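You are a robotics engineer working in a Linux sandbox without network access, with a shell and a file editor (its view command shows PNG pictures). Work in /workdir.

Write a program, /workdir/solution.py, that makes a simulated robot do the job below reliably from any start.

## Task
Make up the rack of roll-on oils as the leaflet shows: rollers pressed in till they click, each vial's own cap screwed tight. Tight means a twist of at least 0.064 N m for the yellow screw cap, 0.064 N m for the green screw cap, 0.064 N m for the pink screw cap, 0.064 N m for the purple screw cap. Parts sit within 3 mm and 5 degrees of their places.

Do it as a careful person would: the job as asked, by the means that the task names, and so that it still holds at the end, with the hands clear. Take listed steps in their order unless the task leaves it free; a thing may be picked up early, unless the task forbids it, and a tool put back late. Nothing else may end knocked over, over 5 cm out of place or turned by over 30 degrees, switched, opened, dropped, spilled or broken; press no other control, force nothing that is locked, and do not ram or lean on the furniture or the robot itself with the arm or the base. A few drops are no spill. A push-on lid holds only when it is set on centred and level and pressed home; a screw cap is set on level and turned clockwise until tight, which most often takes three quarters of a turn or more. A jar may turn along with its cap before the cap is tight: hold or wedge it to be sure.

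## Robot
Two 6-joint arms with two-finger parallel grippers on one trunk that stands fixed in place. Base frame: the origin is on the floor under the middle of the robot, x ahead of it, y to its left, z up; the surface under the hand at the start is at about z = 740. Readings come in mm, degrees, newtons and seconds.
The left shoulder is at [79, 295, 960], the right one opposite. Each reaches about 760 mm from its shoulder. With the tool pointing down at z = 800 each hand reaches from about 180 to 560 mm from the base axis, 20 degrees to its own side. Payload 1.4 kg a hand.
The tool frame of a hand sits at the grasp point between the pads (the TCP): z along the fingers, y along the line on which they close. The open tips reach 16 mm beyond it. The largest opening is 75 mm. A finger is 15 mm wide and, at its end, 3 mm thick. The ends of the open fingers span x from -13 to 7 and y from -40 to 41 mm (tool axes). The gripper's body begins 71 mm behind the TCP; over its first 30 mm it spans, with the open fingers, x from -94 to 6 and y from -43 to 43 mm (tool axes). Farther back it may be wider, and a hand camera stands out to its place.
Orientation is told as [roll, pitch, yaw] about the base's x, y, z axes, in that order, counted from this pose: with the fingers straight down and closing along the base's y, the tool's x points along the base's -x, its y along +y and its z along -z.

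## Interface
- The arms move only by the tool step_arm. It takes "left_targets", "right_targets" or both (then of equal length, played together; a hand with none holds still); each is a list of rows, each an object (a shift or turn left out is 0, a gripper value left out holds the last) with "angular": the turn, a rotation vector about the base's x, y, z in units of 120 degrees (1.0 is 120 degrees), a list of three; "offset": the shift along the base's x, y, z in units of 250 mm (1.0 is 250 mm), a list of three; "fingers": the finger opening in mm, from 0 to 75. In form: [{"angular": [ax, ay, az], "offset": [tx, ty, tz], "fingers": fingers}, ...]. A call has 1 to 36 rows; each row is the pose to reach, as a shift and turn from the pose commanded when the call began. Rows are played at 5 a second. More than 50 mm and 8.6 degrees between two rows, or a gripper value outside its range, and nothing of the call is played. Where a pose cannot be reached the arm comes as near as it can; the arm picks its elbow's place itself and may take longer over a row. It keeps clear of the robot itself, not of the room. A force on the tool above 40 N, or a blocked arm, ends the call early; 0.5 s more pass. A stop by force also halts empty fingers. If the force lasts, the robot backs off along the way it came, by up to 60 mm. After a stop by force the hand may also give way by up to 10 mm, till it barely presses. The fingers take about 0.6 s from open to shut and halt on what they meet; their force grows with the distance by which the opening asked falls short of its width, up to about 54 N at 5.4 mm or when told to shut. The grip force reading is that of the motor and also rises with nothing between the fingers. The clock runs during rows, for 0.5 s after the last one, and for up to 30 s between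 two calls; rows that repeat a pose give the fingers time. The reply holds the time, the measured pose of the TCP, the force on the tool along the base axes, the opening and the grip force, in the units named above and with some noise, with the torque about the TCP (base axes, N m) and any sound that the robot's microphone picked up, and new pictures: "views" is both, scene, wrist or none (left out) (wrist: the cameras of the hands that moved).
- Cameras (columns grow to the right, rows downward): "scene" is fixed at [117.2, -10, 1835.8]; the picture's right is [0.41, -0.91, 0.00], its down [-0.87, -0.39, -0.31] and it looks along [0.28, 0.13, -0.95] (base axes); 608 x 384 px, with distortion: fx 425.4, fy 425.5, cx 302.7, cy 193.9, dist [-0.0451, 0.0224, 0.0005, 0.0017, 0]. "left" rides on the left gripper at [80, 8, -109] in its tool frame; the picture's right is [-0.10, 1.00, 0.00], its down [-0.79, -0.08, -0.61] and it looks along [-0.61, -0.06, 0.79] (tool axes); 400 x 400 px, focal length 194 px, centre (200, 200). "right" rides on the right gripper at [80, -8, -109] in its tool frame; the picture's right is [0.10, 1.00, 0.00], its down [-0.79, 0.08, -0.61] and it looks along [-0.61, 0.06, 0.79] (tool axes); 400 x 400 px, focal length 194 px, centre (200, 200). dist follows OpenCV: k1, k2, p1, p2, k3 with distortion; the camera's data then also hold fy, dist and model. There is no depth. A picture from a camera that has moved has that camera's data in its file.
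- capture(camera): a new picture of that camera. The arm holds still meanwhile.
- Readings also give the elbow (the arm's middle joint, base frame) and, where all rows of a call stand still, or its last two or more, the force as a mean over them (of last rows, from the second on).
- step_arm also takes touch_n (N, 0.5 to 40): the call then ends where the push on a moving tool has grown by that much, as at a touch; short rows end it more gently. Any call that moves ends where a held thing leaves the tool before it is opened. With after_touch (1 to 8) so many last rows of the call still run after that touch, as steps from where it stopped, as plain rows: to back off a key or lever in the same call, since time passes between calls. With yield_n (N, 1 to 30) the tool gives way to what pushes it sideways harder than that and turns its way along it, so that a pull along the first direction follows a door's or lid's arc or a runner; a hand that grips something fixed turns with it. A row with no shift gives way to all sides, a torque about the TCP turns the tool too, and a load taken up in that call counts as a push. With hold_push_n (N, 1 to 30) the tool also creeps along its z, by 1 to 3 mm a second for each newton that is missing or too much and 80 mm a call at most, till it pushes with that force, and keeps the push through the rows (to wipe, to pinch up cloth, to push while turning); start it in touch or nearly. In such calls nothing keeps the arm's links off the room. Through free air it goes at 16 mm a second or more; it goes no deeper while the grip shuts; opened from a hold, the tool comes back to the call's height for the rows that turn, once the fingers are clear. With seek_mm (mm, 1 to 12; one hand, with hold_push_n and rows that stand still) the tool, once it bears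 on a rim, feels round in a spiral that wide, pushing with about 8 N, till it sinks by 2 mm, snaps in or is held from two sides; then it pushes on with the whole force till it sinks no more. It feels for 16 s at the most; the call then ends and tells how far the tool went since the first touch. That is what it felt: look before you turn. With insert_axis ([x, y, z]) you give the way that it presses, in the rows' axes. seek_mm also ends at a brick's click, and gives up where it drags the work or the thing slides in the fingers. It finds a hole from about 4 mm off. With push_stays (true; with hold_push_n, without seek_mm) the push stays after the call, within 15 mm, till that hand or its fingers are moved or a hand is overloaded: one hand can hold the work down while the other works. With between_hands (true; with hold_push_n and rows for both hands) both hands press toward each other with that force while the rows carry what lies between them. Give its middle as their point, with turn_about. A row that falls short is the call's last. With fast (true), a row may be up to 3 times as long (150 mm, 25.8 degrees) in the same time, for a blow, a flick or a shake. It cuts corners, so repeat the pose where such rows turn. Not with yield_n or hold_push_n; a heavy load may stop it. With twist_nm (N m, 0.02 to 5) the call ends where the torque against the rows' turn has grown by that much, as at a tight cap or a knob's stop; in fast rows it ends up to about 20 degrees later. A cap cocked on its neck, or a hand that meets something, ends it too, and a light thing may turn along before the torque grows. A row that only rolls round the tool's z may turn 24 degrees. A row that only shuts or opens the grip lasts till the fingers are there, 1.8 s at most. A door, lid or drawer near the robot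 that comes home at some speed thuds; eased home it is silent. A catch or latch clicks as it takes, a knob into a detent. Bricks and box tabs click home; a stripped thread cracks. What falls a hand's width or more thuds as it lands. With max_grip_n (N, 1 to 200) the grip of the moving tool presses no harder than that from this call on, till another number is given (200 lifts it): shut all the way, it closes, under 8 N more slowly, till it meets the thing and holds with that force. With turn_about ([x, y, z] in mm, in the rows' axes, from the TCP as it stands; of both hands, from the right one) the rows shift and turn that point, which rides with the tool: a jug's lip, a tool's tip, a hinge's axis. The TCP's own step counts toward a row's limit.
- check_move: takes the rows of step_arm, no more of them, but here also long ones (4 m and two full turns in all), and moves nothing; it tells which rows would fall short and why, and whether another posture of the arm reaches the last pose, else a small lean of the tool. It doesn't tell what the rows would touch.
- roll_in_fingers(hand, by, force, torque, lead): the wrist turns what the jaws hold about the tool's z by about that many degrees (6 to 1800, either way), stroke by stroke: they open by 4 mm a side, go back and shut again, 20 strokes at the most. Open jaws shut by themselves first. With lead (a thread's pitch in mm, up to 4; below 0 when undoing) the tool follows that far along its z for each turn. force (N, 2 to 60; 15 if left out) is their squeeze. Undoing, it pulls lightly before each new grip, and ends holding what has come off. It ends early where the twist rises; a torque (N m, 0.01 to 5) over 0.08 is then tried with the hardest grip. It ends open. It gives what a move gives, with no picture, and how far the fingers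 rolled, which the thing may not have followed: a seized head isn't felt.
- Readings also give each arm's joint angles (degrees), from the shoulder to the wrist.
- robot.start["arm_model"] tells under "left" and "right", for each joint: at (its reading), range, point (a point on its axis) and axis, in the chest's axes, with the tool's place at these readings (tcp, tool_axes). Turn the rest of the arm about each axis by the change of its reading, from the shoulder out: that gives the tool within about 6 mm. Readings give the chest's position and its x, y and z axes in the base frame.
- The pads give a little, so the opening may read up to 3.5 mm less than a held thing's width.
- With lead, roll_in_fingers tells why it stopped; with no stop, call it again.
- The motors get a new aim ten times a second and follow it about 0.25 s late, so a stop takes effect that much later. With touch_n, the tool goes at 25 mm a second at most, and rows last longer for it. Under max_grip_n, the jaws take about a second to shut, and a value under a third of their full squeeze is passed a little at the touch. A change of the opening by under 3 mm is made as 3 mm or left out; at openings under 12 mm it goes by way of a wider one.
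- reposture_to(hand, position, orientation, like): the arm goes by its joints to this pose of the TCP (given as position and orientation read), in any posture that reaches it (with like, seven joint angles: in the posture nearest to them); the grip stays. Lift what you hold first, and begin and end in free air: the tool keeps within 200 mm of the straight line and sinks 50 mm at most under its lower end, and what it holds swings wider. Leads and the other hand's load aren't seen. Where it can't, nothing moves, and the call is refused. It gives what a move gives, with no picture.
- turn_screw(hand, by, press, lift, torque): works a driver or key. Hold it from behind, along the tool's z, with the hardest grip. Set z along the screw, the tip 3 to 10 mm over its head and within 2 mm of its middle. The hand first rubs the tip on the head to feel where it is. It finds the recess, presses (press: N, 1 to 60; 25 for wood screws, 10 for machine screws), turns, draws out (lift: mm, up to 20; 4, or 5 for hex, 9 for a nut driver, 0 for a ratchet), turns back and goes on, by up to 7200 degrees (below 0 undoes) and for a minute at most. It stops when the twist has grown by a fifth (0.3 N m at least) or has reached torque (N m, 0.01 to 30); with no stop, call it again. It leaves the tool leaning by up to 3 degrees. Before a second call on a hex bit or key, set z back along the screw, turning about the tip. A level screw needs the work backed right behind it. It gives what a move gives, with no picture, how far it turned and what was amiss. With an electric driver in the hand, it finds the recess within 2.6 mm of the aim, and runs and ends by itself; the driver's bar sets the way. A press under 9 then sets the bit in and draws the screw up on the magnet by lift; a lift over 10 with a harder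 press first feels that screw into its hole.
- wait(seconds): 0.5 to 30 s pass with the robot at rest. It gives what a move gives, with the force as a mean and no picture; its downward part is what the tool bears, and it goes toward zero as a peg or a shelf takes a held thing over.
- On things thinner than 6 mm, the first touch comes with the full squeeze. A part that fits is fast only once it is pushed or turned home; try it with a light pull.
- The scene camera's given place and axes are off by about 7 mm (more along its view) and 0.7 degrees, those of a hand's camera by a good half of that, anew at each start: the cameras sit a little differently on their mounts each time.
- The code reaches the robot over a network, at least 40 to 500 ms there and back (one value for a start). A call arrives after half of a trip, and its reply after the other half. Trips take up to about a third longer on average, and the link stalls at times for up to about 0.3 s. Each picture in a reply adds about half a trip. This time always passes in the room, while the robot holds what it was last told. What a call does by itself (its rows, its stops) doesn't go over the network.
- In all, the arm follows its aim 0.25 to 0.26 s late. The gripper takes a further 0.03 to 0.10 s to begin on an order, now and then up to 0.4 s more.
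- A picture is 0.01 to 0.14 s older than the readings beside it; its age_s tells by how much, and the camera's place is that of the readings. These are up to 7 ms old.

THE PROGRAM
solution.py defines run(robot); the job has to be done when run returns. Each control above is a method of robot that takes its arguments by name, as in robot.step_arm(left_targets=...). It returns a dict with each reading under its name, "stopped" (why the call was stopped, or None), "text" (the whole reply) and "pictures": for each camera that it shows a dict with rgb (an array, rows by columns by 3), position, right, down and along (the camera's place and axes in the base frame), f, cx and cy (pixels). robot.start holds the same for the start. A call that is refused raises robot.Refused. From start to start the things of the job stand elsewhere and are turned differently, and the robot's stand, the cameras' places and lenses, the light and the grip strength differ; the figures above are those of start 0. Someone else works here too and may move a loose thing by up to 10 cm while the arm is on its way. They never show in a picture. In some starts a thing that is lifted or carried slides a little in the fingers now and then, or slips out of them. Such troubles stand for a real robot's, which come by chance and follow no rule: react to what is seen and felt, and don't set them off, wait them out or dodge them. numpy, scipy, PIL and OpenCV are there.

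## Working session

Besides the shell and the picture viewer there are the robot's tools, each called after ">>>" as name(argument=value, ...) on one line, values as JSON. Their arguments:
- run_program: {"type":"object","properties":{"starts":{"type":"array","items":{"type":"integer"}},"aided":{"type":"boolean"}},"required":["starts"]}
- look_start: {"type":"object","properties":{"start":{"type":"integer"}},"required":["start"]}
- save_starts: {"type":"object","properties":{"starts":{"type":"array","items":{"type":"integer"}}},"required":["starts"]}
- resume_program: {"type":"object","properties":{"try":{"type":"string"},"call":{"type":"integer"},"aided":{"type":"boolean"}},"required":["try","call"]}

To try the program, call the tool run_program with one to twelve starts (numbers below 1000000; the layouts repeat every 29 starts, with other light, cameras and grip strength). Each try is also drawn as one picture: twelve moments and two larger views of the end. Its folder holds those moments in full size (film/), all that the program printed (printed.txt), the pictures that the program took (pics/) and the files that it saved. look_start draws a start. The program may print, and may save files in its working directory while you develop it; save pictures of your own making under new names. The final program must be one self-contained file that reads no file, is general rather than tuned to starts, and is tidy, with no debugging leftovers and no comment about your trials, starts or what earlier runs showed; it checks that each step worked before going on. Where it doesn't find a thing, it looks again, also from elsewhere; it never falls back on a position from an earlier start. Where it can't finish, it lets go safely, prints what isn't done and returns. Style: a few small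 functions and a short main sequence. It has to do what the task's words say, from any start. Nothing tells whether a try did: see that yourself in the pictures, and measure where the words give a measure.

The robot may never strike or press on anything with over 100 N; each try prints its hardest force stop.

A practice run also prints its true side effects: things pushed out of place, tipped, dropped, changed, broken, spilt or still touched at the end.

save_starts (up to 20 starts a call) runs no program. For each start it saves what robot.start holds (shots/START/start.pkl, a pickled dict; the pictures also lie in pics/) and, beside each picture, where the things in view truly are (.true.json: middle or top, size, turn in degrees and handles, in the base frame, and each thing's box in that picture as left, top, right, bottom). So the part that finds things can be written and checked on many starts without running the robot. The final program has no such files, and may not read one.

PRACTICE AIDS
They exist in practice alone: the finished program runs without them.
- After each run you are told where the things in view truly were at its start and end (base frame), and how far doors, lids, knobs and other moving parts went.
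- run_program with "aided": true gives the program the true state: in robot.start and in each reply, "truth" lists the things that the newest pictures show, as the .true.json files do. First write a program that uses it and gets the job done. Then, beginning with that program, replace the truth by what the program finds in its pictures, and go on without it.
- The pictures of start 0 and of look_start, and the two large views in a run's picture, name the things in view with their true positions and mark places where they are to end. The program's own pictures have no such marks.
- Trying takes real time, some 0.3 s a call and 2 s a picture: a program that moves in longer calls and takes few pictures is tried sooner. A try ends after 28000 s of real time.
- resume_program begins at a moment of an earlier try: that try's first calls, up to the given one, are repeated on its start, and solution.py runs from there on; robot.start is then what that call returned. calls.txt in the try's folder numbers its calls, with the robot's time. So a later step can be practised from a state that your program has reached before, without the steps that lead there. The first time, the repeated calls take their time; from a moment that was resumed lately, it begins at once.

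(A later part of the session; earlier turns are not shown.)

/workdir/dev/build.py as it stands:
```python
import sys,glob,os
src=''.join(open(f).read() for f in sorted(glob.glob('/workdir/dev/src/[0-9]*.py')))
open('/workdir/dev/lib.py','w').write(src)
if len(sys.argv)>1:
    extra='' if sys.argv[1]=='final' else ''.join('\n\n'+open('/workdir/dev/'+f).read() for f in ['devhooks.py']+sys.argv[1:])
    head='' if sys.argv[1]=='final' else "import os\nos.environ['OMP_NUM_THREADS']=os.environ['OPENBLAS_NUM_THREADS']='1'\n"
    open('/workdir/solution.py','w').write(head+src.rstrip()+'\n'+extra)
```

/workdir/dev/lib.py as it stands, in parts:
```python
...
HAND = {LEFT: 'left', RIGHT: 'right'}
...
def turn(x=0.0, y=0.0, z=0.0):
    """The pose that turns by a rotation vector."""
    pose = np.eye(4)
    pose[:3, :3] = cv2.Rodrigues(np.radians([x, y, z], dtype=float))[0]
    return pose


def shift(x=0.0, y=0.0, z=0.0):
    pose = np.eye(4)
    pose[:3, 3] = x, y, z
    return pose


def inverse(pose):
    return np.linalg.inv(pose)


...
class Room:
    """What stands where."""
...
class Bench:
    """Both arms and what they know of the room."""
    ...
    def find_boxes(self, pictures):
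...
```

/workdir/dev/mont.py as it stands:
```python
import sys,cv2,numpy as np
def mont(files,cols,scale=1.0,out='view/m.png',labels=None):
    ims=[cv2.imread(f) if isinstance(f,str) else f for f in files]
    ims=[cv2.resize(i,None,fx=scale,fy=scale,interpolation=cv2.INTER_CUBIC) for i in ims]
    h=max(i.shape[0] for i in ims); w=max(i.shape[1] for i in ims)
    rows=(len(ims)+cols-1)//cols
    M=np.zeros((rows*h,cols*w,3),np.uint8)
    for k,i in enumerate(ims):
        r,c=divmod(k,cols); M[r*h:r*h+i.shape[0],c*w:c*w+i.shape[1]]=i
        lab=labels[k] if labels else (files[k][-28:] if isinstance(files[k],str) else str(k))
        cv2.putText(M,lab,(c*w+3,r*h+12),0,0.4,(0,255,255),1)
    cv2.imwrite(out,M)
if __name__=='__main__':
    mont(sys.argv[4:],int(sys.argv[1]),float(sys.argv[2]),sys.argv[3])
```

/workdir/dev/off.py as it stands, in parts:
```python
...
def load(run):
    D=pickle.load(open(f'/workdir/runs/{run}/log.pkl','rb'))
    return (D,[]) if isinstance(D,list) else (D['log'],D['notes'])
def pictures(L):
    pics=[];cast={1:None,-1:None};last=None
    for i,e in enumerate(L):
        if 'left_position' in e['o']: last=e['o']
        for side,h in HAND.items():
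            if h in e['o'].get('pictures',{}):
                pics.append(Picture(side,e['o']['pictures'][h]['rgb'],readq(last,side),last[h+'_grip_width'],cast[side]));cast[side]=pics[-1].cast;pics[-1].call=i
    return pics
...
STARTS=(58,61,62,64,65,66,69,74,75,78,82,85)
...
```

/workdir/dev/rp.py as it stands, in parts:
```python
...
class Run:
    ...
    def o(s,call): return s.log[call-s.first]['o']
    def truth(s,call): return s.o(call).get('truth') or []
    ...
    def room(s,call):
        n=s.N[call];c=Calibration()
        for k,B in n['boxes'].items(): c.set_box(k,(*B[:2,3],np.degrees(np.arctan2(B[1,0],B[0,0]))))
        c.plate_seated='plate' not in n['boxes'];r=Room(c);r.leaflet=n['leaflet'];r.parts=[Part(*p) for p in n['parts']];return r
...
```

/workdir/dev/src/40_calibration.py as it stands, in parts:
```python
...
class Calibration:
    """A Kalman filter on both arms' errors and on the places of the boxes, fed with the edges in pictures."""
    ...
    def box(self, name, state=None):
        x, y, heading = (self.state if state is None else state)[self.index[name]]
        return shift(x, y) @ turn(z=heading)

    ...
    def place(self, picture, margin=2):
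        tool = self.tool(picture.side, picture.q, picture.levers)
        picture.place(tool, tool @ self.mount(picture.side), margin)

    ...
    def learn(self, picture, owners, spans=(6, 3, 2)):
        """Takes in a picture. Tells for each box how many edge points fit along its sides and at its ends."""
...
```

```bash
cd /workdir; cut -c1-190 runs/021_start28/trace.txt | grep -v "    ease" | head -150; cat dev/off.py dev/t22.py dev/t32.py
```

```text
   2     4 STEP seat_plate
  35    60 SURVEY {'plate': [554.0, 38.0, 89.0], 'block': [567.0, -200.0, 90.0], 'board': [513.0, 28.0, -90.0], 'base': [453.0, 29.0, 270.0]}
  35    60 plan plate left lean 20 cost 0  -> goal
  38    90   locate plate [554.  39. 756.] T0 | true T0 err [0.3 0.2 0. ] [82. 30.]
  40    92   locate plate [554.  39. 756.] T0 | true T0 err [0.5 0.2 0. ] [82. 30.]
  45   102   pick opening 24.4 true-est in tool [0.8 1.3 0.1] T2/2 sight [0. 0.]
  47   105   look base [71. 29.] err [ 0.1 -1.3]
  49   107   look base [73. 25.] err [ 0.1 -1.6]
  49   107   load 24.4 true-est in tool [ 0.3  1.6 -0.5] T0/0 sight [0. 0.]
  49   107   AIM ERROR plate [-0.3 -0.1] z 0.3 target [-0.1  1.6]
  51   118   release plate [455.2  28.5 770.4]
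  53   122 STEP rack_vial yellow
  53   122 plan yellow vial left lean 10 cost 0  -> goal
  55   125   locate yellow vial [534. 208. 786.] T0 | true T0 err [-0.3 -0.6  0. ] T0:0.42 T90:-0.07 T90:-0.74
  57   128   locate yellow vial [534. 208. 786.] T0 | true T0 err [-0.1 -0.4  0. ] T0:0.47 T90:0.07 T90:-0.00
  62   138   pick opening 28.1 true-est in tool [-0.1  0.7  0.5] T1/1 sight [ 0.6 -4.5]
  64   141   look base [77. 38.] err [ 0.2 -0.9]
  66   142   look base [76. 34.] err [ 0.3 -1.7]
  66   142   load 28.1 true-est in tool [-0.6  1.7 -0.5] T0/0 sight [ 0.8 -3.8]
  66   142   AIM ERROR vial [ 1.4 -0.4] z 0.6 target [-0.3  1.7]
  69   154   release yellow vial [453.4 112.  754.7]
  72   158   look base [73. 33.] err [ 0.3 -1.1]
  72   158   seated yellow vial [454. 113. 792.] T0 | true T0 err [ 0.3 -0.1 -0. ] q -0.03 a 1271 [6. 0. 0. 0.]
  72   158 STEP rack_vial green
  72   158 plan green vial left lean 10 cost 0  -> goal
  74   162   locate green vial [420. 338. 786.] T0 | true T0 err [-0.9 -0.1  0. ] T0:0.50 T90:-0.10 T90:-0.67
  76   165   locate green vial [421. 338. 786.] T0 | true T0 err [-0.7 -0.3  0. ] T0:0.51 T90:0.05 T90:-0.01
  81   176   pick opening 26.8 true-est in tool [-0.8  0.8  0.3] T1/1 sight [-0.4 -0.8]
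  83   180   look base [69. 39.] err [ 0.2 -1. ]
  85   182   look base [67. 36.] err [ 0.2 -0.9]
  85   182   load 26.8 true-est in tool [-0.1  1.2  0.3] T0/0 sight [-0.6 -0.8]
  85   182   AIM ERROR vial [1. 0.] z -0.3 target [-0.2  0.9]
  88   193   release green vial [454.   57.7 755.4]
  91   197   look base [67. 37.] err [ 0.2 -0.8]
  91   197   seated green vial [454.  57. 792.] T0 | true T0 err [-0.8  0.2  0. ] q 0.15 a 1263 [ 0. 15.  0.  0.]
  91   197 STEP rack_vial pink
  91   197 plan pink vial left lean 20 cost 0  -> goal
  93   202   locate pink vial [610. 326. 786.] T0 | true T0 err [-0.4 -0.3  0. ] T0:0.50 T90:0.16 T90:-0.45
  95   204   locate pink vial [610. 325. 786.] T0 | true T0 err [-0.2 -0.7  0. ] T0:0.53 T90:0.32 T90:-0.37
 100   214   pick opening 28.1 true-est in tool [-0.3  0.  -0.1] T2/1 sight [-1.   2.2]
 102   219   look base [46. 19.] err [ 0.3 -0.2]
 104   220   look base [43. 16.] err [ 0.3 -0.2]
 104   220   load 28.1 true-est in tool [-0.5  0.2 -0.9] T1/0 sight [-1.   2.2]
 104   220   AIM ERROR vial [ 0.5 -0.3] z 1.0 target [-0.3  0.2]
 107   232   release pink vial [452.1   1.9 754.4]
 110   236   look base [47. 14.] err [ 0.1 -0.1]
 110   236   seated pink vial [453.   2. 792.] T0 | true T0 err [ 0.1 -1.1 -0. ] q 0.06 a 1581 [ 0.  0. 37.  0.]
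 110   236 STEP rack_vial purple
 110   236 plan purple vial left lean 15 cost 0  -> goal
 112   240   locate purple vial [429. 205. 786.] T0 | true T0 err [-0.8 -0.3  0. ] T0:0.38 T90:-0.01 T90:-0.59
 114   242   locate purple vial [429. 205. 786.] T0 | true T0 err [-0.6 -0.1  0. ] T0:0.46 T90:0.11 T90:-0.48
 119   253   pick opening 26.8 true-est in tool [-1.   0.5  0.2] T1/1 sight [-0.8  1.5]
 121   258   look base [38. 15.] err [ 0.3 -1.4]
 123   260   look base [0. 0.] err [ 0.3 -1.4]
 123   260   load 26.8 true-est in tool [6.6 0.8 3.2] T1/1 sight [-0.8  1.5]
 123   260   AIM ERROR vial [-2.9  3.1] z -4.8 target [-0.3  1.4]
 126   271   release purple vial [452.7 -54.7 755.6]
 129   275   look base [33. 14.] err [ 0.3 -0.6]
 129   275   seated purple vial [453. -55. 792.] T0 | true T0 err [ 0.3  0.4 -0. ] q 0.18 a 1385 [ 0.  0.  1. 53.]
 129   275 STEP fit_roller yellow
 129   275 plan roller left lean 20 cost 0  -> goal
 131   278   locate roller [ 396. -129.  760.] T0 | true T0 err [ 0.5 -0.9  0. ] T0:1.26 T135:0.84 T90:0.66
 133   281   locate roller [ 396. -130.  760.] T0 | true T0 err [ 0.7 -1.3  0. ] T0:1.28 T135:0.85 T90:0.73
 138   291   pick opening 15.6 true-est in tool [ 0.8 -0.7 -1.1] T1/1 sight [  3.4 -12. ]
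 140   295   look base [61. 30.] err [ 0.5 -0.3]
 142   297   look base [56. 26.] err [ 0.6 -0.4]
 142   297   load 15.6 true-est in tool [ 1.6  0.2 -0.4] T1/0 sight [ 2.4 -6.8]
 142   297   AIM ERROR roller [-0.9  1.4] z -0.2 target [-0.5 -0.6]
 145   307     press 8 off [-0.3 -1.3  1.5] F [ 1.5 -0.5  8.5]
 146   309    !! snap None
 146   309     press 15 off [-1.  -0.5 -0.5] F [-0.5 -0.7 15.2]
 147   312     press 21 off [-1.8  0.4 -1.4] F [-0.9  0.2 20.6]
 148   315   release roller [455.1 112.3 821.4]
 151   319   look base [61. 30.] err [ 0.7 -0.7]
 151   319   seated roller [454. 113. 832.] T0 | true T0 err [-0.4  0.3  0. ] q 1.34 a 393 
 151   319 STEP fit_roller green
 151   319 plan roller right lean 30 cost 0  -> goal
 154   329   locate roller [626. -90. 760.] T0 | true T0 err [ 0.2 -0.6  0. ] T0:1.19 T90:0.87 T135:0.85
 156   332   locate roller [626. -90. 760.] T0 | true T0 err [ 0.2 -0.6  0. ] T0:1.19 T90:0.93 T135:0.90
 161   342   pick opening 15.3 true-est in tool [-0.3  1.  -0.2] T1/1 sight [  2.  -34.5]
 163   345   look base [37. 10.] err [ 0.3 -0.8]
 165   347   look base [39. 11.] err [ 0.1 -0.5]
 165   347   load 15.3 true-est in tool [-2.   0.5  1.1] T1/1 sight [  0.8 -14.2]
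 165   347   AIM ERROR roller [0.6 2.4] z 0.0 target [ 0.7 -0.5]
 174   374     press 8 off [-0.3 -0.2  1.2] F [1.5 0.8 7.4]
 175   376    !! snap None
 175   376     press 15 off [-1.6 -2.6 -2. ] F [-0.1 -0.2 15.2]
 176   378     press 21 off [-2.9 -3.9 -4.8] F [ 0.1 -1.2 19.9]
 177   381   release roller [452.5  57.4 821.5]
 180   386   look base [41. 11.] err [-0.5 -0.4]
 180   386   seated roller [454.  58. 832.] T0 | true T0 err [-0.5 -0.4 -0. ] q 1.32 a 464 
 180   386 STEP fit_roller pink
 180   386 plan roller right lean 25 cost 0  -> goal
 182   390   locate roller [ 632. -238.  760.] T0 | true T0 err [ 3.4 -0.6  0. ] T0:1.27 T135:0.88 T90:0.83
 184   392   locate roller [ 635. -237.  760.] T0 | true T0 err [6.6 0.2 0. ] T0:1.02 T135:0.83 T135:0.79
 189   403   pick opening 15.3 true-est in tool [ 5.1 -0.1 -2.8] T1/1 sight [  4.  -10.5]
 191   406   look base [53. 17.] err [-0.5 -1. ]
 193   408   look base [53. 17.] err [-0.4 -0.9]
 193   408   load 15.6 true-est in tool [ 3.7  0.4 -2. ] T1/0 sight [ 4.  -0.8]
 193   408   AIM ERROR roller [-3.  -4.2] z 0.1 target [-0.6  1.9]
 205   443     press 8 off [0.5 0.8 0.8] F [-0.4 -0.4  7.7]
 206   445    !! snap None
 206   445     press 15 off [-0.6  0.2 -1.4] F [-1.4  0.1 14.9]
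 207   448     press 21 off [-1.4 -1.  -2.6] F [ 0.2 -0.2 20.7]
 208   451   release roller [456.4   4.3 821.6]
 211   455   look base [52. 18.] err [-0.3 -0.6]
 211   455   seated roller [454.   1. 832.] T0 | true T0 err [ 0.6 -0.7  0. ] q 1.25 a 463 
 211   455 STEP fit_roller purple
 211   455 plan roller left lean 45 cost 0  -> [ 320. -100.  740.] T0
 214   468   locate roller [654.  -5. 751.] T0 | true T0 err [0.1 0.7 0. ] T0:0.83 T90:0.72 T135:0.76
 216   470   locate roller [654.  -6. 751.] T0 | true T0 err [-0.1  0.5  0. ] T0:0.82 T135:0.80 T90:0.74
 221   481   pick opening 15.3 true-est in tool [-2.5 -0.8  0.1] T0/1 sight [-2.6 13.5]
 223   490   release roller [ 319.3 -100.3  737.8]
 225   494 plan roller right lean 10 cost 0  -> goal
 228   506   locate roller [ 320. -102.  751.] T0 | true T0 err [-0.  -1.3  0. ] T0:0.92 T135:0.57 T135:0.36
 230   508   locate roller [ 321. -102.  751.] T0 | true T0 err [ 0.2 -1.5  0. ] T0:0.93 T135:0.65 T135:0.38
 235   519   pick opening 15.3 true-est in tool [-0.1  0.5 -0.3] T0/0 sight [  1.8 -14.2]
 237   522   look base [55. 30.] err [-0.2  0. ]
 239   524   look base [53. 30.] err [-0.2 -0. ]
 239   524   load 15.3 true-est in tool [-1.   0.6  0.7] T0/0 sight [0.  1.5]
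 239   524   AIM ERROR roller [1.4 2. ] z -0.5 target [-0.7 -1. ]
 242   534     press 8 off [-0.8 -0.2  1.7] F [ 0.5 -0.3 10.5]
 243   536    !! snap None
 243   536     press 15 off [-1.5 -0.6 -0. ] F [-1.1 -1.1 15.3]
 244   539     press 21 off [-1.4 -1.5 -1. ] F [-2.  -0.3 20.3]
 245   542   release roller [453.1 -54.4 822. ]
 248   546   look base [51. 30.] err [-0.1  0.2]
 248   546   seated roller [454. -54. 832.] T0 | true T0 err [-0.1  0.2  0. ] q 1.30 a 359 
 248   546 STEP screw_cap yellow
 248   546 plan yellow cap right lean 30 cost 0  -> goal
 250   550   locate yellow cap [ 613. -311.  764.] T0 | true T0 err [ 0.6 -0.7  0.5] T0:1.44 T90:1.32 T90:1.29
 252   552   locate yellow cap [ 613. -310.  764.] T0 | true T0 err [ 0.6 -0.5  0.5] T0:1.45 T90:1.41 T90:1.39
 257   563   pick opening 25.5 true-est in tool [0.3 0.4 0.8] T1/1 sight [ 3.8 35.2]
 259   568   look base [17. 13.] err [-0.6 -0.2]
 259   568 TROUBLE Trouble('the base is no longer where it was')
 264   579    !! thud None
 293   629 SURVEY {'block': [567.0, -200.0, 90.0], 'board': [513.0, 28.0, -90.0], 'base': [454.0, 30.0, 270.0]}
 293   629 plan yellow cap left lean -90 cost 1  -> [330. -10. 753.] T90
 296   646   locate yellow cap [455. 183. 762.] T90 | true T89 err [-1.3  0.5  0. ] T90:1.23 T90:1.18 T0:1.21
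 296   646 plan yellow cap left lean 50 cost 1  -> [ 320. -100.  740.] T0
 298   650   locate yellow cap [454. 182. 762.] T90 | true T89 err [-2.1  0.3  0. ] T90:1.10 T90:1.07 T0:1.06
 300   653   locate yellow cap [454. 183. 762.] T90 | true T89 err [-2.7  0.7  0. ] T90:0.99 T90:0.97 T0:0.99
 305   664   pick opening 25.7 true-est in tool [ 0.2 -1.6  0.1] T88/90 sight [3.  0.8]
 307   676   release yellow cap [ 320.8 -101.8  740.8]
 309   681 plan yellow cap left lean 10 cost 0  -> goal
 311   683   locate yellow cap [ 321. -101.  754.] T180 T180:1.25 T0:0.54 T90:0.45
 311   683 plan yellow cap right lean 140 cost 1  -> [320. -14. 753.] T90
 314   698   locate yellow cap [ 321. -101.  754.] T180 T180:1.11 T0:0.61 T90:0.42
 316   701   locate yellow cap [ 321. -101.  754.] T180 T180:1.13 T0:0.67 T90:0.35
 321   712   pick opening 25.5 true-est in tool [-1.  -1.1 -0.2] T180/180 sight [-0.2  0. ]
import os;os.environ['OMP_NUM_THREADS']=os.environ['OPENBLAS_NUM_THREADS']='1'
from lib import *
import pickle,time,lib,sys
from mont import mont
np.set_printoptions(precision=2,suppress=True,linewidth=170)
def readq(o,side):
    h=HAND[side];r,p,y=o[h+'_orientation'];return backward(side,shift(*o[h+'_position'])@turn(z=y)@turn(y=p)@turn(x=r)@FINGERS_DOWN)
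def load(run):
    D=pickle.load(open(f'/workdir/runs/{run}/log.pkl','rb'))
    return (D,[]) if isinstance(D,list) else (D['log'],D['notes'])
def pictures(L):
    pics=[];cast={1:None,-1:None};last=None
    for i,e in enumerate(L):
        if 'left_position' in e['o']: last=e['o']
        for side,h in HAND.items():
            if h in e['o'].get('pictures',{}):
                pics.append(Picture(side,e['o']['pictures'][h]['rgb'],readq(last,side),last[h+'_grip_width'],cast[side]));cast[side]=pics[-1].cast;pics[-1].call=i
    return pics
def truth(L):
    d={}
    for e in L:
        for t in e['o'].get('truth',[]):d.setdefault((t['name'],tuple(np.round(np.array(t['centre'])/8))),t)
    return list(d.values())
def big(p,s): return cv2.resize(p.rgb[...,::-1].astype(np.uint8),None,fx=s,fy=s,interpolation=cv2.INTER_CUBIC)
def dots(im,uv,s,col=(255,0,255),r=12):
    for u in uv.reshape(-1,2):
        if np.abs(u).max()<1000:cv2.circle(im,tuple(np.round(((u+.5)*s-.5)*16).astype(int)),r,col,-1,cv2.LINE_AA,4)
def survey(n):
    D=pickle.load(open('/workdir/dev/survey.pkl','rb'))[n];L,N=load(f'012_start{n}');P=pictures(L)[2:]
    c=Calibration();c.state,c.covariance,c.last_q=D['state'];c.boxes=set(BOXES)
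    for p,(t,cam) in zip(P,D['cams']):p.place(t,cam)
    room=Room(c);room.leaflet=D['leaf'];room.parts=[]
    T=[dict(t,kind=k,colour=t['name'].split()[0] if k!='roller' else 'white',mid=carry(D['W'],t['centre']),yaw=t['yaw']+np.degrees(np.arctan2(D['W'][1,0],D['W'][0,0]))) for t in D['T'] for k,key in (('vial','vial'),('cap','cap'),('roller','roller insert')) if key in t['name']]
    return c,room,P,T
STARTS=(58,61,62,64,65,66,69,74,75,78,82,85)
def cropat(p,pt,mm=45,size=130):
    uv=project(p.camera,pt);d=(pt-p.camera[:3,3])@p.camera[:3,2];s=size/(2*mm*FOCAL/d)
    M=np.array([[s,0,size/2-s*uv[0]],[0,s,size/2-s*uv[1]]]);return cv2.warpAffine(p.rgb[...,::-1].astype(np.uint8),M,(size,size),flags=cv2.INTER_CUBIC),M
def nearest(P,pt,n):
    ok=[p for p in P if sample(p.free,project(p.camera,pt[None]))[0]>.99 and (np.abs(project(p.camera,pt)-200)<188).all()]
    return sorted(ok,key=lambda p:np.linalg.norm(p.camera[:3,3]-pt))[:n]
def outline(im,M,p,kind,pose,col=(255,0,255)):
    for look,r0,z0,r1,z1 in SURFACES[kind]:
        for r,z in ((r0,z0),(r1,z1)):
            if r>0:
                uv=project(p.camera,carry(pose,ring(24)*r+UP*z))@M[:,:2].T+M[:,2];cv2.polylines(im,[np.round(uv*16).astype('i4')],True,col,1,cv2.LINE_AA,4)
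    return im
def layerim(p,L,M,size): return cv2.cvtColor(cv2.warpAffine((L*255).clip(0,255).astype('u1'),M,(size,size),flags=cv2.INTER_CUBIC),cv2.COLOR_GRAY2BGR)
from off import *
import glob
out={}
for run in sorted(glob.glob('../runs/012_start*')):
    L,N=load(run[8:]);P=pictures(L)[2:];T=truth(L);c=Calibration();t0=time.time()
    for k in (6,13): c.learn(P[k],['tool'],(14,8,4,2))
    c.find_board(P)
    for p in P:c.place(p,8)
    near=(np.abs(carry(inverse(c.box('board')),np.dstack([GRID,GRID[...,0]]))[...,:2])<(350,140)).all(-1)
    sc=[]
    for name in ('base','plate','block'):
        pl,s=search_box(name,P,near);c.set_box(name,pl);sc.append(s)
    for p in P:c.learn(p,[*c.boxes,'tool'],(8,4,2))
    for p in P:c.place(p)
    leaf=search_leaflet(P)
    tb=[t for t in T if 'board' in t['name']][0];B=c.box('board');W=B@inverse(shift(*tb['centre'][:2])@turn(z=tb['yaw']))
    s=run[-2:]+f' L{int(run[-2:])%29}'
    for name,k in zip(('base','plate','block'),sc):
        t=[t for t in T if name in t['name']];E=inverse(W)@c.box(name)
        s+=f' | {name} {k:.2f} '+(str(np.r_[E[:2,3]-t[0]['centre'][:2],(np.degrees(np.arctan2(E[1,0],E[0,0]))-t[0]['yaw']+90*(name!="base")+180*(name=="base"))%(180 if name!='base' else 360)-(90 if name!='base' else 180)].round(1)) if t else 'none')
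    t=[t for t in T if 'leaflet' in t['name']]
    E=inverse(W)@leaf;print(s,'| leaf',E[:2,3].round(),round(np.degrees(np.arctan2(E[1,0],E[0,0]))),t and (t[0]['centre'][:2],t[0]['yaw']),round(time.time()-t0))
    out[int(run[-2:])]=dict(state=(c.state,c.covariance,c.last_q),W=W,T=T,leaf=leaf,cams=[(p.tool,p.camera) for p in P])
pickle.dump(out,open('survey.pkl','wb'))
from off import *
out={}
for n in STARTS:
    c,room,P,T=survey(n);t0=time.time()
    room.parts=[Part('cap',k) for k in COLOURS]+[Part('vial',k) for k in COLOURS]+[Part('roller','white') for k in COLOURS]
    s=f'{n}'
    for part in room.parts:
        part.pose=search_part(room,part,P)
        if part.pose is None: s+=f' {part.name} MISSING';continue
        t=min([t for t in T if t['kind']==part.kind and (t['colour']==part.colour or part.kind=='vial')],key=lambda t:np.linalg.norm(t['mid']-part.middle))
        tilt=np.degrees(np.arccos(part.pose[2,2]));d=part.middle-t['mid']
        if part.kind=='vial': part.colour=t['colour'];b=band_colours(part,apart(room,part,P));k=COLOURS.index(t['colour']);s+=f' {t["colour"][:2]} {b[k]:.2f}/{np.delete(b,k).max():.2f}'
        if abs(tilt-t['tilt'])>6 or np.abs(d).max()>2.5:s+=f" | {part.name} {t['centre']} T{t['tilt']} -> {tilt:.0f} {d.round(1)}"
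    print(s,round(time.time()-t0),flush=True);out[n]=[(p.kind,p.colour,p.pose) for p in room.parts]
pickle.dump(out,open('found.pkl','wb'))
```

View /workdir/start0/pics/000_scene.png

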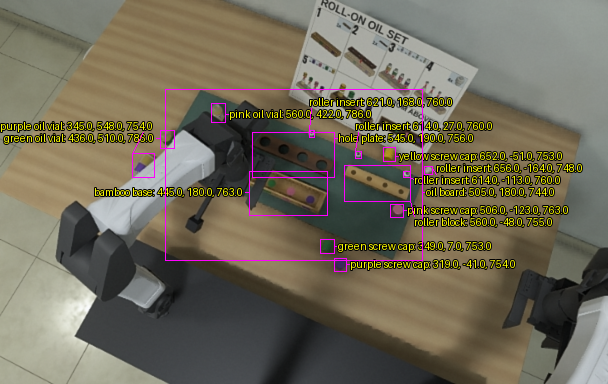

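```bash
cd /workdir; sed -n '/^ 259/,/^ 293/p' runs/021_start28/trace.txt | cut -c1-200; cut -c1-210 runs/021_start28/trace.txt | grep -v "    ease" | sed -n '150,300p' | grep -v "locate\|look base\|press"; sed -n '255,270p' runs/021_start28/calls.txt | cut -c1-220
```

```text
 259   568   look base [17. 13.] err [-0.6 -0.2]
 259   568 TROUBLE Trouble('the base is no longer where it was')
 264   579    !! thud None
 293   629 SURVEY {'block': [567.0, -200.0, 90.0], 'board': [513.0, 28.0, -90.0], 'base': [454.0, 30.0, 270.0]}
 321   712   pick opening 25.5 true-est in tool [-1.  -1.1 -0.2] T180/180 sight [-0.2  0. ]
 323   721   release yellow cap [320.2 -14.7 752.1]
 325   725 plan yellow cap left lean -40 cost 1  -> [320. 200. 740.] T0
 328   737 plan yellow cap right lean -40 cost 1  -> [ 320. -100.  740.] T0
 331   749 plan yellow cap left lean -40 cost 1  -> [320. 200. 740.] T0
 341   775   pick opening 25.7 true-est in tool [ 0.6 -0.5 -0.2] T89/90 sight [0.2 1.5]
 343   784   release yellow cap [319.8 200.1 740.5]
 345   788 plan yellow cap left lean 10 cost 0  -> goal
 354   805   pick opening 25.2 true-est in tool [-0.6  1.  -0.4] T0/0 sight [  2.  -16.5]
 358   810   load 25.2 true-est in tool [-1.5  0.5  0.5] T1/1 sight [  1.6 -15. ]
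 358   810   AIM ERROR cap [ 1.5 -0.7] z -0.2 target [0.1 0.6]
 360   819   release yellow cap [454.5 114.1 823.3]
 364   827   seated yellow cap [454. 114. 837.] T0 | true T0 err [-1.5  1.4  0. ] q 1.30 a 947 
 366   830   seated yellow cap [455. 114. 837.] T0 | true T0 err [-1.2  0.5  0. ] q 1.07 a 1207 
 374   855   stroke left lean 0 180 17 lag [0.15, 0.37, 0.34] T [0.02, 0.01, 0.0] F [15.4, 15.3, 15.8] o 25.2
 383   885   stroke left lean 0 180 17 lag [0.54, 0.59, 0.15] T [0.03, 0.0, 0.05] F [15.5, 16.0, 16.6] o 25.2
 392   914   stroke left lean 0 180 17 lag [0.25, 0.27, 0.64] T [0.02, 0.01, 0.03] F [15.7, 16.8, 16.0] o 25.2
 401   943   stroke left lean 0 180 28 lag [0.74, 0.99, 0.95] T [0.07, 0.12, 0.13] F [25.9, 26.9, 26.9] o 25.2
 404   947   seated yellow cap [456. 114. 837.] T0 | true T0 err [-2.3 -0.5  4. ] q 0.46 a 1012 
 404   947 STEP screw_cap green
 404   947 plan green cap right lean 20 cost 0  -> goal
 414   970   pick opening 25.7 true-est in tool [-0.3  0.  -0.5] T1/1 sight [ 0.8 -6. ]
 418   976   load 25.7 true-est in tool [-2.3  0.   0.5] T0/0 sight [-0.2 -1.5]
 418   976   AIM ERROR cap [0.1 1.7] z 0.3 target [ 1.6 -0.1]
 420   984   release green cap [454.6  57.1 822. ]
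 425  1000   seated green cap [455.  58. 837.] T0 | true T0 err [-0.5 -0.7 -0. ] q 1.42 a 1007 
 427  1006   seated green cap [455.  57. 837.] T0 | true T0 err [-0.9 -2.   0. ] q 0.50 a 1233 
 435  1034   stroke left lean 5 186 17 lag [0.15, 0.1, 0.44] T [-0.01, 0.02, 0.01] F [14.1, 18.2, 16.6] o 24.7
 444  1063   stroke left lean 5 186 17 lag [-0.03, 0.35, 0.45] T [-0.01, 0.03, 0.05] F [15.2, 16.3, 16.1] o 24.7
 453  1093   stroke left lean 5 186 28 lag [0.07, 0.51, 0.81] T [0.0, 0.03, 0.03] F [26.2, 27.4, 26.2] o 25.2
 462  1122   stroke left lean 5 186 28 lag [1.27, 0.82, 0.72] T [0.09, 0.01, 0.06] F [26.5, 27.4, 27.2] o 25.2
 465  1126   seated green cap [456.  57. 837.] T0 | true T0 err [-2.9 -0.6  4. ] q 0.52 a 1132 
 465  1126 STEP screw_cap pink
 465  1126 plan pink cap right lean 15 cost 0  -> goal
 475  1150   pick opening 25.5 true-est in tool [-0.5 -0.1  0.4] T1/1 sight [  2.4 -16.5]
 479  1156   load 25.5 true-est in tool [-1.1 -0.5  0.2] T1/0 sight [  2.4 -16.5]
 479  1156   AIM ERROR cap [ 0.6 -0.5] z 0.1 target [0.6 0.7]
 481  1165   release pink cap [454.1   1.6 822.8]
 486  1180   seated pink cap [455.   2. 837.] T0 | true T0 err [-1.1 -0.6  0. ] q 1.46 a 1045 
 488  1186   seated pink cap [455.   2. 837.] T0 | true T0 err [-1.6 -0.4  0. ] q 0.61 a 1306 
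 496  1212   stroke left lean 10 150 17 lag [0.14, 0.32, 0.22] T [-0.01, 0.03, 0.03] F [16.0, 16.3, 17.1] o 25.0
 505  1240   stroke left lean 10 150 17 lag [0.02, 0.17, 0.39] T [0.0, 0.05, 0.05] F [17.1, 16.6, 16.9] o 25.2
 514  1267   stroke left lean 10 150 17 lag [-0.11, 0.23, 0.23] T [0.0, 0.09, 0.03] F [16.3, 15.7, 15.8] o 25.2
 523  1294   stroke left lean 10 150 28 lag [0.11, 0.76, 0.84] T [0.02, 0.05, 0.05] F [26.5, 25.4, 27.1] o 25.2
 532  1321   stroke left lean 10 150 28 lag [1.12, 1.2, 0.85] T [0.12, 0.13, 0.04] F [28.0, 26.2, 27.2] o 25.0
 535  1325   seated pink cap [456.   2. 837.] T0 | true T0 err [-2.5  0.6  4. ] q 1.02 a 1164 
 535  1325 STEP screw_cap purple
 535  1325 plan purple cap right lean 10 cost 0  -> goal
 545  1348   pick opening 25.7 true-est in tool [ 0.2  0.2 -0.2] T1/0 sight [ 1. -9.]
 549  1353   load 25.7 true-est in tool [-1.3 -0.3  0.9] T0/0 sight [ 1.2 -6. ]
 549  1353   AIM ERROR cap [1.2 1.6] z -0.6 target [ 0.2 -1.1]
 551  1362   release purple cap [454.4 -54.2 823.2]
 555  1371   seated purple cap [454. -54. 837.] T0 | true T0 err [-1.9 -0.2  0. ] q 1.40 a 1108 
 557  1376   seated purple cap [455. -55. 837.] T0 | true T0 err [-1.  -0.9  0. ] q 1.14 a 1328 
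 565  1404   stroke right lean 5 186 17 lag [0.54, 0.23, 0.27] T [0.03, -0.04, 0.01] F [15.9, 15.8, 16.7] o 24.7
 574  1433   stroke right lean 5 186 17 lag [0.53, 0.3, 0.03] T [-0.01, 0.02, 0.02] F [15.0, 15.8, 16.4] o 25.0
 583  1462   stroke right lean 5 186 28 lag [0.23, 0.5, 0.89] T [0.0, -0.01, 0.01] F [25.7, 25.8, 28.1] o 25.2
 592  1492   stroke right lean 5 186 28 lag [1.04, 1.12, 0.82] T [0.08, 0.04, 0.09] F [26.0, 26.1, 26.5] o 25.2
 595  1496   seated purple cap [455. -55. 837.] T0 | true T0 err [ 0.2 -2.1  4. ] q 0.95 a 1182 
255 561.2 s step_arm
256 563.0 s step_arm
257 563.4 s capture
258 567.7 s step_arm
259 568.0 s capture
260 569.3 s step_arm
261 570.4 s reposture_to
262 571.4 s step_arm
263 572.5 s reposture_to
264 579.0 s step_arm
265 582.2 s step_arm
266 582.5 s capture
267 585.5 s step_arm
268 585.9 s capture
269 588.3 s step_arm
270 588.6 s capture
```

```bash
cd /workdir/dev; cat > /tmp/a.py <<'E'
import sys;sys.path.insert(0,'/workdir/dev')
from rp import *
R=Run('021_start28')
for c in range(254,268):
    e=R.log[c];o=e['o']
    print(c,e['name'],{k:v for k,v in e['args'].items() if k not in('position','orientation')},o.get('time_s'),o.get('right_position'),o.get('right_grip_width'),o.get('right_grip_force'),o.get('left_position'),o.get('heard'),o.get('stopped'))
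print(R.truth(257)[-3:]);print([t for t in R.truth(259) if 'yellow' in t['name']])
E
python3 /tmp/a.py; python3 rp.py - 021_start28 252 257 259 266
```

```text
254 step_arm {} 558.1 [603.4, -306.2, 768.3] 38.7 0.0 [222.3, 493.6, 961.4] None None
255 step_arm {'max_grip_n': 20} 561.2 [604.2, -306.7, 768.1] 25.5 15.9 [222.3, 493.6, 961.4] None None
256 step_arm {} 563.0 [601.7, -306.8, 806.6] 25.5 16.4 [222.3, 493.6, 961.4] None None
257 capture {'camera': 'right'} None None None None None None None
258 step_arm {} 567.7 [447.3, 113.1, 908.5] 25.5 16.2 [222.4, 493.5, 961.3] None None
259 capture {'camera': 'right'} None None None None None None None
260 step_arm {} 569.3 [447.3, 112.5, 907.8] 25.5 16.8 [222.3, 493.6, 961.3] None None
261 reposture_to {'hand': 'left'} 570.4 [447.2, 112.4, 907.8] 25.5 16.7 [222.3, 493.4, 961.4] None None
262 step_arm {} 571.4 [447.2, 112.4, 907.8] 25.5 16.6 [222.3, 493.5, 961.4] None None
263 reposture_to {'hand': 'right'} 572.5 [446.9, 112.5, 906.4] 25.5 16.3 [222.3, 493.5, 961.4] None None
264 step_arm {} 579.0 [229.0, -493.0, 959.8] 74.9 0.1 [222.3, 493.5, 961.4] thud None
265 step_arm {} 582.2 [228.9, -493.0, 959.8] 74.9 0.0 [330.3, 438.8, 931.7] None None
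266 capture {'camera': 'left'} None None None None None None None
267 step_arm {} 585.5 [228.8, -493.0, 959.8] 74.9 0.0 [490.2, 439.3, 927.5] None None
[{'name': 'purple screw cap', 'centre': [307.0, -231.0, 754.0], 'size': [26.0, 26.0, 29.0], 'yaw': -36.0, 'tilt': 0, 'foot_top_z': [740.0, 769.0]}, {'name': 'roller block', 'centre': [560.0, -198.0, 755.0], 'size': [176.0, 32.0, 13.0], 'yaw': -90.0, 'tilt': 0, 'foot_top_z': [749.0, 762.0]}, {'name': 'oil board', 'centre': [505.0, 30.0, 744.0], 'size': [680.0, 240.0, 9.0], 'yaw': -90.0, 'tilt': 0, 'foot_top_z': [740.0, 749.0]}]
[{'name': 'yellow oil vial', 'centre': [446.0, 115.0, 792.0], 'size': [29.0, 29.0, 74.0], 'yaw': -105.0, 'tilt': 0, 'foot_top_z': [755.0, 829.0]}, {'name': 'yellow screw cap', 'centre': [447.0, 120.0, 899.0], 'size': [26.0, 26.0, 29.0], 'yaw': -37.0, 'tilt': 0, 'foot_top_z': [884.0, 913.0]}]
```

View /workdir/view/a.png

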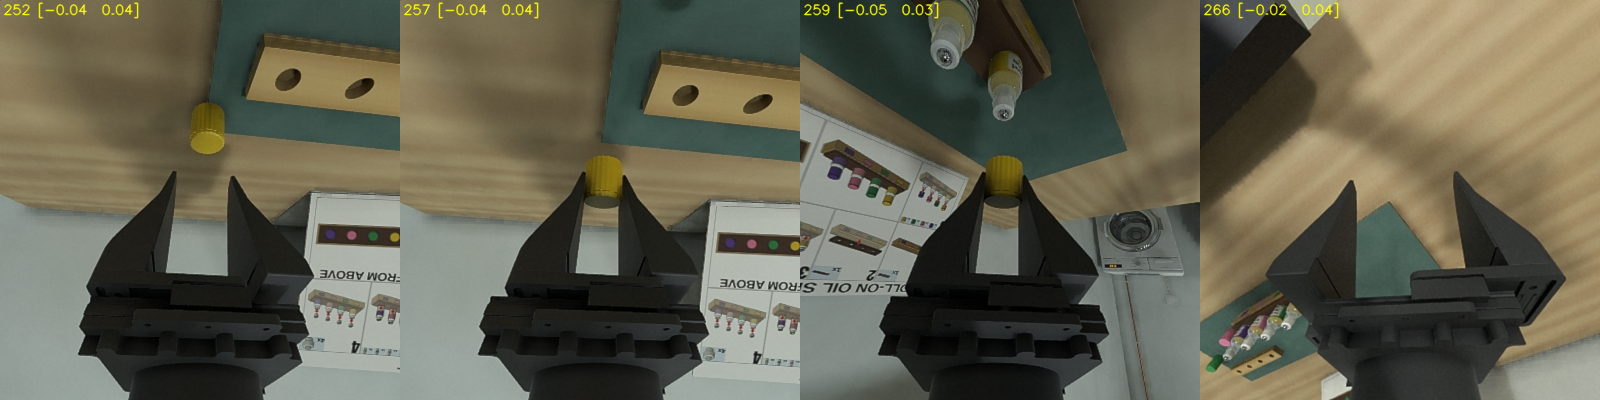

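```bash
cd /workdir/dev; cat sub.py; cat ../runs/021_start28/printed.txt | tail -3; cat > t42.py <<'E'
from off import *
def fake(P):
    b=Bench.__new__(Bench);b.calibration=c=Calibration();b.room=Room(c);b.failures=0;b.load=None
    for k in (6,13): c.learn(P[k],['tool'],(14,8,4,2))
    b.find_boxes(P);return b
if __name__=='__main__':
  out={}
  for n in STARTS:
    L,N=load(f'012_start{n}');P=pictures(L)[2:];T=truth(L);t0=time.time()
    b=fake(P);c=b.calibration
    for p in P:c.place(p)
    tb=[t for t in T if 'board' in t['name']][0];B=c.box('board');W=B@inverse(shift(*tb['centre'][:2])@turn(z=tb['yaw']))
    s=f'{n} L{n%29}'
    for name in ('base','plate','block'):
        t=[t for t in T if name in t['name']];E=inverse(W)@c.box(name)
        s+=f' | {name} '+(str(np.r_[E[:2,3]-t[0]['centre'][:2],(np.degrees(np.arctan2(E[1,0],E[0,0]))-t[0]['yaw']+90*(name!="base")+180*(name=="base"))%(180 if name!='base' else 360)-(90 if name!='base' else 180)].round(1)) if t else 'none')
    print(s,'stand',[c.state[c.index[k,'stand']][0].round() for k in HAND],'z4',[c.state[c.index[k,'zero']][3].round(1) for k in HAND],'W',(W[:2,3]+W[:2,:2]@[450,0]-[450,0]).round(),round(time.time()-t0),flush=True)
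    out[n]=dict(state=(c.state,c.covariance,c.last_q),W=W,T=T,leaf=b.room.leaflet,cams=[(p.tool,p.camera) for p in P])
  pickle.dump(out,open('survey.pkl','wb'))
E
cp survey.pkl survey_old.pkl; python3 build.py; python3 t42.py
python3 - <<'E'
import json,glob,numpy as np
R={}
for n in range(29):
    T={}
    for f in glob.glob(f'/workdir/shots/{n}/**/*.true.json',recursive=True):
        d=json.load(open(f));d=d if isinstance(d,list) else d.get('things',d)
        for t in d: T[t['name']]=t
    b=T['oil board']
    for k in ('bamboo base','hole plate','roller block'):
        if k in T:
            d=np.array(T[k]['centre'][:2])-b['centre'][:2];a=np.radians(b['yaw']);R.setdefault(k,[]).append((d@[np.cos(a),np.sin(a)],d@[-np.sin(a),np.cos(a)],(T[k]['yaw']-b['yaw']+90)%180-90))
for k,v in R.items(): v=np.array(v);print(k,len(v),v.min(0).round(),v.max(0).round())
E
```

```text
def sub(f,a,b):
    import glob
    f=glob.glob(f'/workdir/dev/src/{f}*')[0] if f[0].isdigit() else '/workdir/dev/'+f
    s=open(f).read();assert s.count(a)==1,(f,a,s.count(a));open(f,'w').write(s.replace(a,b))
Trouble: the base is no longer where it was.
The rack is made up.
calls 596 t 1502 cpu 67 MB 219
58 L0 | base [ 0.   0.6 -0. ] | plate [ 0.3  0.1 -0.2] | block [ 0.3 -0.2 -0. ] stand [np.float64(-19.0), np.float64(9.0)] z4 [np.float64(-4.4), np.float64(2.1)] W [ 1. -1.] 8
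61 L3 | base [-0.3 -0.1  0.4] | plate [-0.  -0.1  0. ] | block [ 0.4 -0.7 -0.1] stand [np.float64(-4.0), np.float64(-8.0)] z4 [np.float64(-0.9), np.float64(-1.9)] W [2. 2.] 8
62 L4 | base [-0.3  0.1 -0. ] | plate [ 0.2  0.7 -0.2] | block [ 0.4 -0.  -0.2] stand [np.float64(9.0), np.float64(14.0)] z4 [np.float64(1.8), np.float64(2.9)] W [3. 1.] 8
64 L6 | base [-0.6 -0.5 -0. ] | plate [ 0.2 -0.3 -0. ] | block [ 0.2 -0.3 -0. ] stand [np.float64(-2.0), np.float64(1.0)] z4 [np.float64(-0.6), np.float64(0.1)] W [ 2. -0.] 8
65 L7 | base [-0.1  0.4  0.1] | plate [ 0.9  1.  -0.1] | block [ 0.6 -0.3 -0.1] stand [np.float64(-5.0), np.float64(7.0)] z4 [np.float64(-1.1), np.float64(1.4)] W [1. 0.] 8
66 L8 | base [-0.1  0.1  0.1] | plate [ 0.7 -0.   0.1] | block [ 0.4 -1.  -0. ] stand [np.float64(-5.0), np.float64(-11.0)] z4 [np.float64(-1.1), np.float64(-2.6)] W [3. 0.] 8
69 L11 | base [-0.7  0.1  0.1] | plate [-0.1  0.2  0.1] | block [ 0.3 -0.7 -0.1] stand [np.float64(-19.0), np.float64(3.0)] z4 [np.float64(-4.1), np.float64(0.4)] W [2. 3.] 8
74 L16 | base [-0.1 -0.3  0.1] | plate [0.2 0.1 0.4] | block [ 0.1 -0.5 -0. ] stand [np.float64(17.0), np.float64(6.0)] z4 [np.float64(3.5), np.float64(1.2)] W [ 0. -3.] 8
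75 L17 | base [0.  0.2 0.3] | plate [0.3 0.2 0.4] | block [ 0.5 -0.7 -0. ] stand [np.float64(11.0), np.float64(6.0)] z4 [np.float64(2.3), np.float64(1.1)] W [2. 3.] 8
78 L20 | base [-0.5 -0.1  0.1] | plate [ 0.2 -0.4 -0.5] | block [-1.6 -2.1 -0.1] stand [np.float64(2.0), np.float64(5.0)] z4 [np.float64(0.3), np.float64(0.7)] W [4. 3.] 8
82 L24 | base [ 0.2 -0.3  0.1] | plate [ 0.6 -0.  -0.2] | block [ 0.7  0.2 -0.2] stand [np.float64(12.0), np.float64(3.0)] z4 [np.float64(2.5), np.float64(0.6)] W [1. 0.] 8
85 L27 | base [-0.2 -0.2  0.1] | plate [ 1.  -0.  -0.4] | block [ 0.5 -0.5 -0.1] stand [np.float64(14.0), np.float64(-13.0)] z4 [np.float64(2.7), np.float64(-2.7)] W [ 2. -0.] 8Traceback (most recent call last):
  File "<stdin>", line 8, in <module>
KeyError: 'oil board'
```

```bash
cd /workdir/dev; ls ../shots/3 ../shots/3/*/ | head; python3 - <<'E'
import json,glob,numpy as np
R={}
for n in range(29):
    T={}
    for f in glob.glob(f'/workdir/shots/{n}/**/*.true.json',recursive=True):
        d=json.load(open(f));d=d if isinstance(d,list) else d.get('things',d)
        for t in d: T[t['name']]=t
    if 'oil board' not in T: print(n,list(T)[:3]);continue
    b=T['oil board']
    for k in ('bamboo base','hole plate','roller block'):
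        if k in T:
            d=np.array(T[k]['centre'][:2])-b['centre'][:2];a=np.radians(b['yaw']);R.setdefault(k,[]).append((d@[np.cos(a),np.sin(a)],d@[-np.sin(a),np.cos(a)],(T[k]['yaw']-b['yaw']+90)%180-90))
for k,v in R.items(): v=np.array(v);print(k,len(v),v.min(0).round(),v.max(0).round())
E
grep -n "SURVEY\|odd\|missing\|TROUBLE" ../runs/021_start{0,22}/trace.txt | cut -c1-200 | head -50
```

```text
../shots/3:
pics
start.pkl

../shots/3/pics/:
000_left.json
000_left.png
000_left.true.json
000_right.json
000_right.png
24 ['bamboo base', 'hole plate', 'yellow oil vial']
26 ['bamboo base', 'hole plate', 'yellow oil vial']
27 ['bamboo base', 'hole plate', 'yellow oil vial']
bamboo base 26 [-106. -110.    0.] [ 18. -53.  14.]
hole plate 26 [-109.   40.  -25.] [ -7. 104.   9.]
roller block 15 [227.  55.   0.] [228.  55.   0.]
../runs/021_start0/trace.txt:2:  35    54 SURVEY {'plate': [553.0, 183.0, 89.0], 'block': [564.0, -56.0, 89.0], 'base': [452.0, 174.0, 269.0], 'board': [512.0, 174.0, -91.0]}
../runs/021_start0/trace.txt:5:  38    82 TROUBLE Trouble('the plate is no longer where it was')
../runs/021_start0/trace.txt:6:  72   136 SURVEY {'plate': [553.0, 183.0, 89.0], 'block': [564.0, -56.0, 89.0], 'base': [453.0, 175.0, 269.0], 'board': [513.0, 174.0, -91.0]}
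../runs/021_start0/trace.txt:9:  75   164 TROUBLE Trouble('the plate is no longer where it was')
../runs/021_start0/trace.txt:10:  99   206 SURVEY {'plate': [554.0, 184.0, 89.0], 'block': [564.0, -55.0, 89.0], 'base': [453.0, 175.0, 269.0], 'board': [513.0, 174.0, -91.0]}
../runs/021_start0/trace.txt:11:  99   206   odd roller [ 658. -173.  749.] T135 | true T90 err [ 0.4 -0.6  1.2]
../runs/021_start0/trace.txt:14: 102   230 TROUBLE Trouble('the plate is no longer where it was')
../runs/021_start0/trace.txt:15: 126   271 SURVEY {'plate': [553.0, 184.0, 89.0], 'block': [564.0, -56.0, 89.0], 'base': [453.0, 175.0, 269.0], 'board': [513.0, 174.0, -91.0]}
../runs/021_start0/trace.txt:16: 126   271   odd roller [ 657. -174.  749.] T135 | true T90 err [-0.4 -1.4  1.2]
../runs/021_start0/trace.txt:63: 184   400 TROUBLE Trouble('the pink vial is no longer where it was')
../runs/021_start0/trace.txt:65: 212   448 SURVEY {'block': [564.0, -56.0, 89.0], 'base': [453.0, 175.0, 269.0], 'board': [513.0, 174.0, -91.0]}
../runs/021_start0/trace.txt:66: 212   448   odd roller [ 657. -174.  749.] T135 | true T90 err [-0.6 -1.6  1.2]
../runs/021_start0/trace.txt:69: 215   470 TROUBLE Trouble('the pink vial is no longer where it was')
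../runs/021_start0/trace.txt:70: 238   511 SURVEY {'block': [564.0, -56.0, 89.0], 'base': [453.0, 175.0, 269.0], 'board': [513.0, 174.0, -91.0]}
../runs/021_start0/trace.txt:71: 238   511   odd roller [ 657. -174.  749.] T135 | true T90 err [-0.6 -2.   1.2]
../runs/021_start0/trace.txt:74: 241   532 TROUBLE Trouble('the pink vial is no longer where it was')
../runs/021_start0/trace.txt:78: 269   579 SURVEY {'block': [564.0, -56.0, 89.0], 'base': [453.0, 175.0, 269.0], 'board': [513.0, 174.0, -91.0]}
../runs/021_start0/trace.txt:79: 269   579   odd roller [621.  16. 757.] T90 | true T0 err [ 2.5 -3.3 -2.6]
../runs/021_start0/trace.txt:80: 269   579   odd roller [ 606. -590.  748.] T90 | true T90 err [ -51.2 -417.6    0.4]
../runs/021_start0/trace.txt:83: 272   596 TROUBLE Trouble('the pink vial is no longer where it was')
../runs/021_start0/trace.txt:86: 310   655 SURVEY {'block': [564.0, -56.0, 89.0], 'base': [453.0, 175.0, 269.0], 'board': [513.0, 174.0, -91.0]}
../runs/021_start0/trace.txt:87: 310   655   odd roller [ 657. -173.  749.] T135 | true T90 err [-0.6 -0.8  1.2]
../runs/021_start0/trace.txt:168: 425   933 TROUBLE Trouble('the right arm was stopped: stopped in row 8 (right hand): the arm was blocked; the commanded pose is now the measured one')
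../runs/021_start0/trace.txt:171: 467  1010 SURVEY {'block': [564.0, -56.0, 89.0], 'base': [452.0, 175.0, 269.0], 'board': [513.0, 174.0, -91.0]}
../runs/021_start0/trace.txt:172: 467  1010   odd pink vial [623.  47. 786.] T0 | true T0 err [ 0.4 -0.8  0. ] green oil vial
../runs/021_start0/trace.txt:173: 467  1010   odd roller [ 656. -173.  749.] T135 | true T90 err [-1.  -0.8  1.2]
../runs/021_start0/trace.txt:174: 467  1010   odd roller [ 572. -554.  748.] T90 | true T90 err [ -85.4 -381.6    0.4]
../runs/021_start0/trace.txt:186: 479  1048 TROUBLE Trouble('it stays unclear how the roller lies')
../runs/021_start0/trace.txt:187: 505  1098 SURVEY {'block': [564.0, -56.0, 89.0], 'base': [453.0, 175.0, 269.0], 'board': [513.0, 174.0, -91.0]}
../runs/021_start0/trace.txt:188: 505  1098   odd pink vial [623.  47. 786.] T0 | true T0 err [ 0.6 -0.6  0. ] green oil vial
../runs/021_start0/trace.txt:189: 505  1098   odd roller [ 657. -174.  749.] T135 | true T90 err [-0.8 -1.8  1.2]
../runs/021_start0/trace.txt:190: 505  1098   odd roller [ 709. -144.  749.] T135 | true T90 err [51.6 28.   1.2]
../runs/021_start0/trace.txt:197: 517  1132 TROUBLE Trouble('the base is no longer where it was')
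../runs/021_start0/trace.txt:200: 548  1190 SURVEY {'block': [564.0, -56.0, 89.0], 'base': [453.0, 175.0, 269.0], 'board': [513.0, 174.0, -91.0]}
../runs/021_start0/trace.txt:201: 548  1190   odd pink vial [623.  47. 786.] T0 | true T0 err [ 0.6 -0.6  0. ] green oil vial
../runs/021_start0/trace.txt:202: 548  1190   odd roller [ 657. -174.  749.] T135 | true T90 err [-0.8 -1.6  1.2]
../runs/021_start0/trace.txt:203: 548  1190   odd roller [ 710. -145.  749.] T135 | true T90 err [52.4 27.6  1.2]
../runs/021_start0/trace.txt:210: 560  1224 TROUBLE Trouble('the base is no longer where it was')
../runs/021_start0/trace.txt:214: 596  1288 SURVEY {'block': [564.0, -56.0, 89.0], 'base': [453.0, 175.0, 269.0], 'board': [513.0, 174.0, -91.0]}
../runs/021_start0/trace.txt:215: 596  1288   odd pink vial [624.  46. 786.] T0 | true T0 err [ 1.6 -1.6  0. ] green oil vial
../runs/021_start0/trace.txt:216: 596  1288   odd roller [ 606. -593.  748.] T90 | true T90 err [ -51.2 -421.     0.4]
../runs/021_start0/trace.txt:217: 596  1288   odd roller [ 606. -571.  748.] T90 | true T90 err [ -51.  -398.8    0.4]
../runs/021_start0/trace.txt:220: 598  1307 TROUBLE Trouble('the roller is no longer where it was')
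../runs/021_start0/trace.txt:221: 633  1364 SURVEY {'block': [564.0, -56.0, 89.0], 'base': [453.0, 175.0, 269.0], 'board': [513.0, 174.0, -91.0]}
../runs/021_start0/trace.txt:222: 633  1364   odd pink vial [623.  47. 786.] T0 | true T0 err [ 0.4 -0.8  0. ] green oil vial
../runs/021_start0/trace.txt:223: 633  1364   odd roller [ 657. -173.  749.] T135 | true T90 err [-0.6 -1.   1.2]
../runs/021_start0/trace.txt:224: 633  1364   odd roller [ 577. -555.  748.] T90 | true T90 err [ -80.6 -382.8    0.4]
../runs/021_start0/trace.txt:235: 643  1401 TROUBLE Trouble('it stays unclear how the roller lies')
../runs/021_start0/trace.txt:237: 679  1463 SURVEY {'block': [564.0, -56.0, 89.0], 'base': [453.0, 175.0, 269.0], 'board': [513.0, 174.0, -91.0]}
../runs/021_start0/trace.txt:238: 679  1463   odd pink vial [622.  46. 786.] T0 | true T0 err [ 0.2 -1.4  0. ] green oil vial
```

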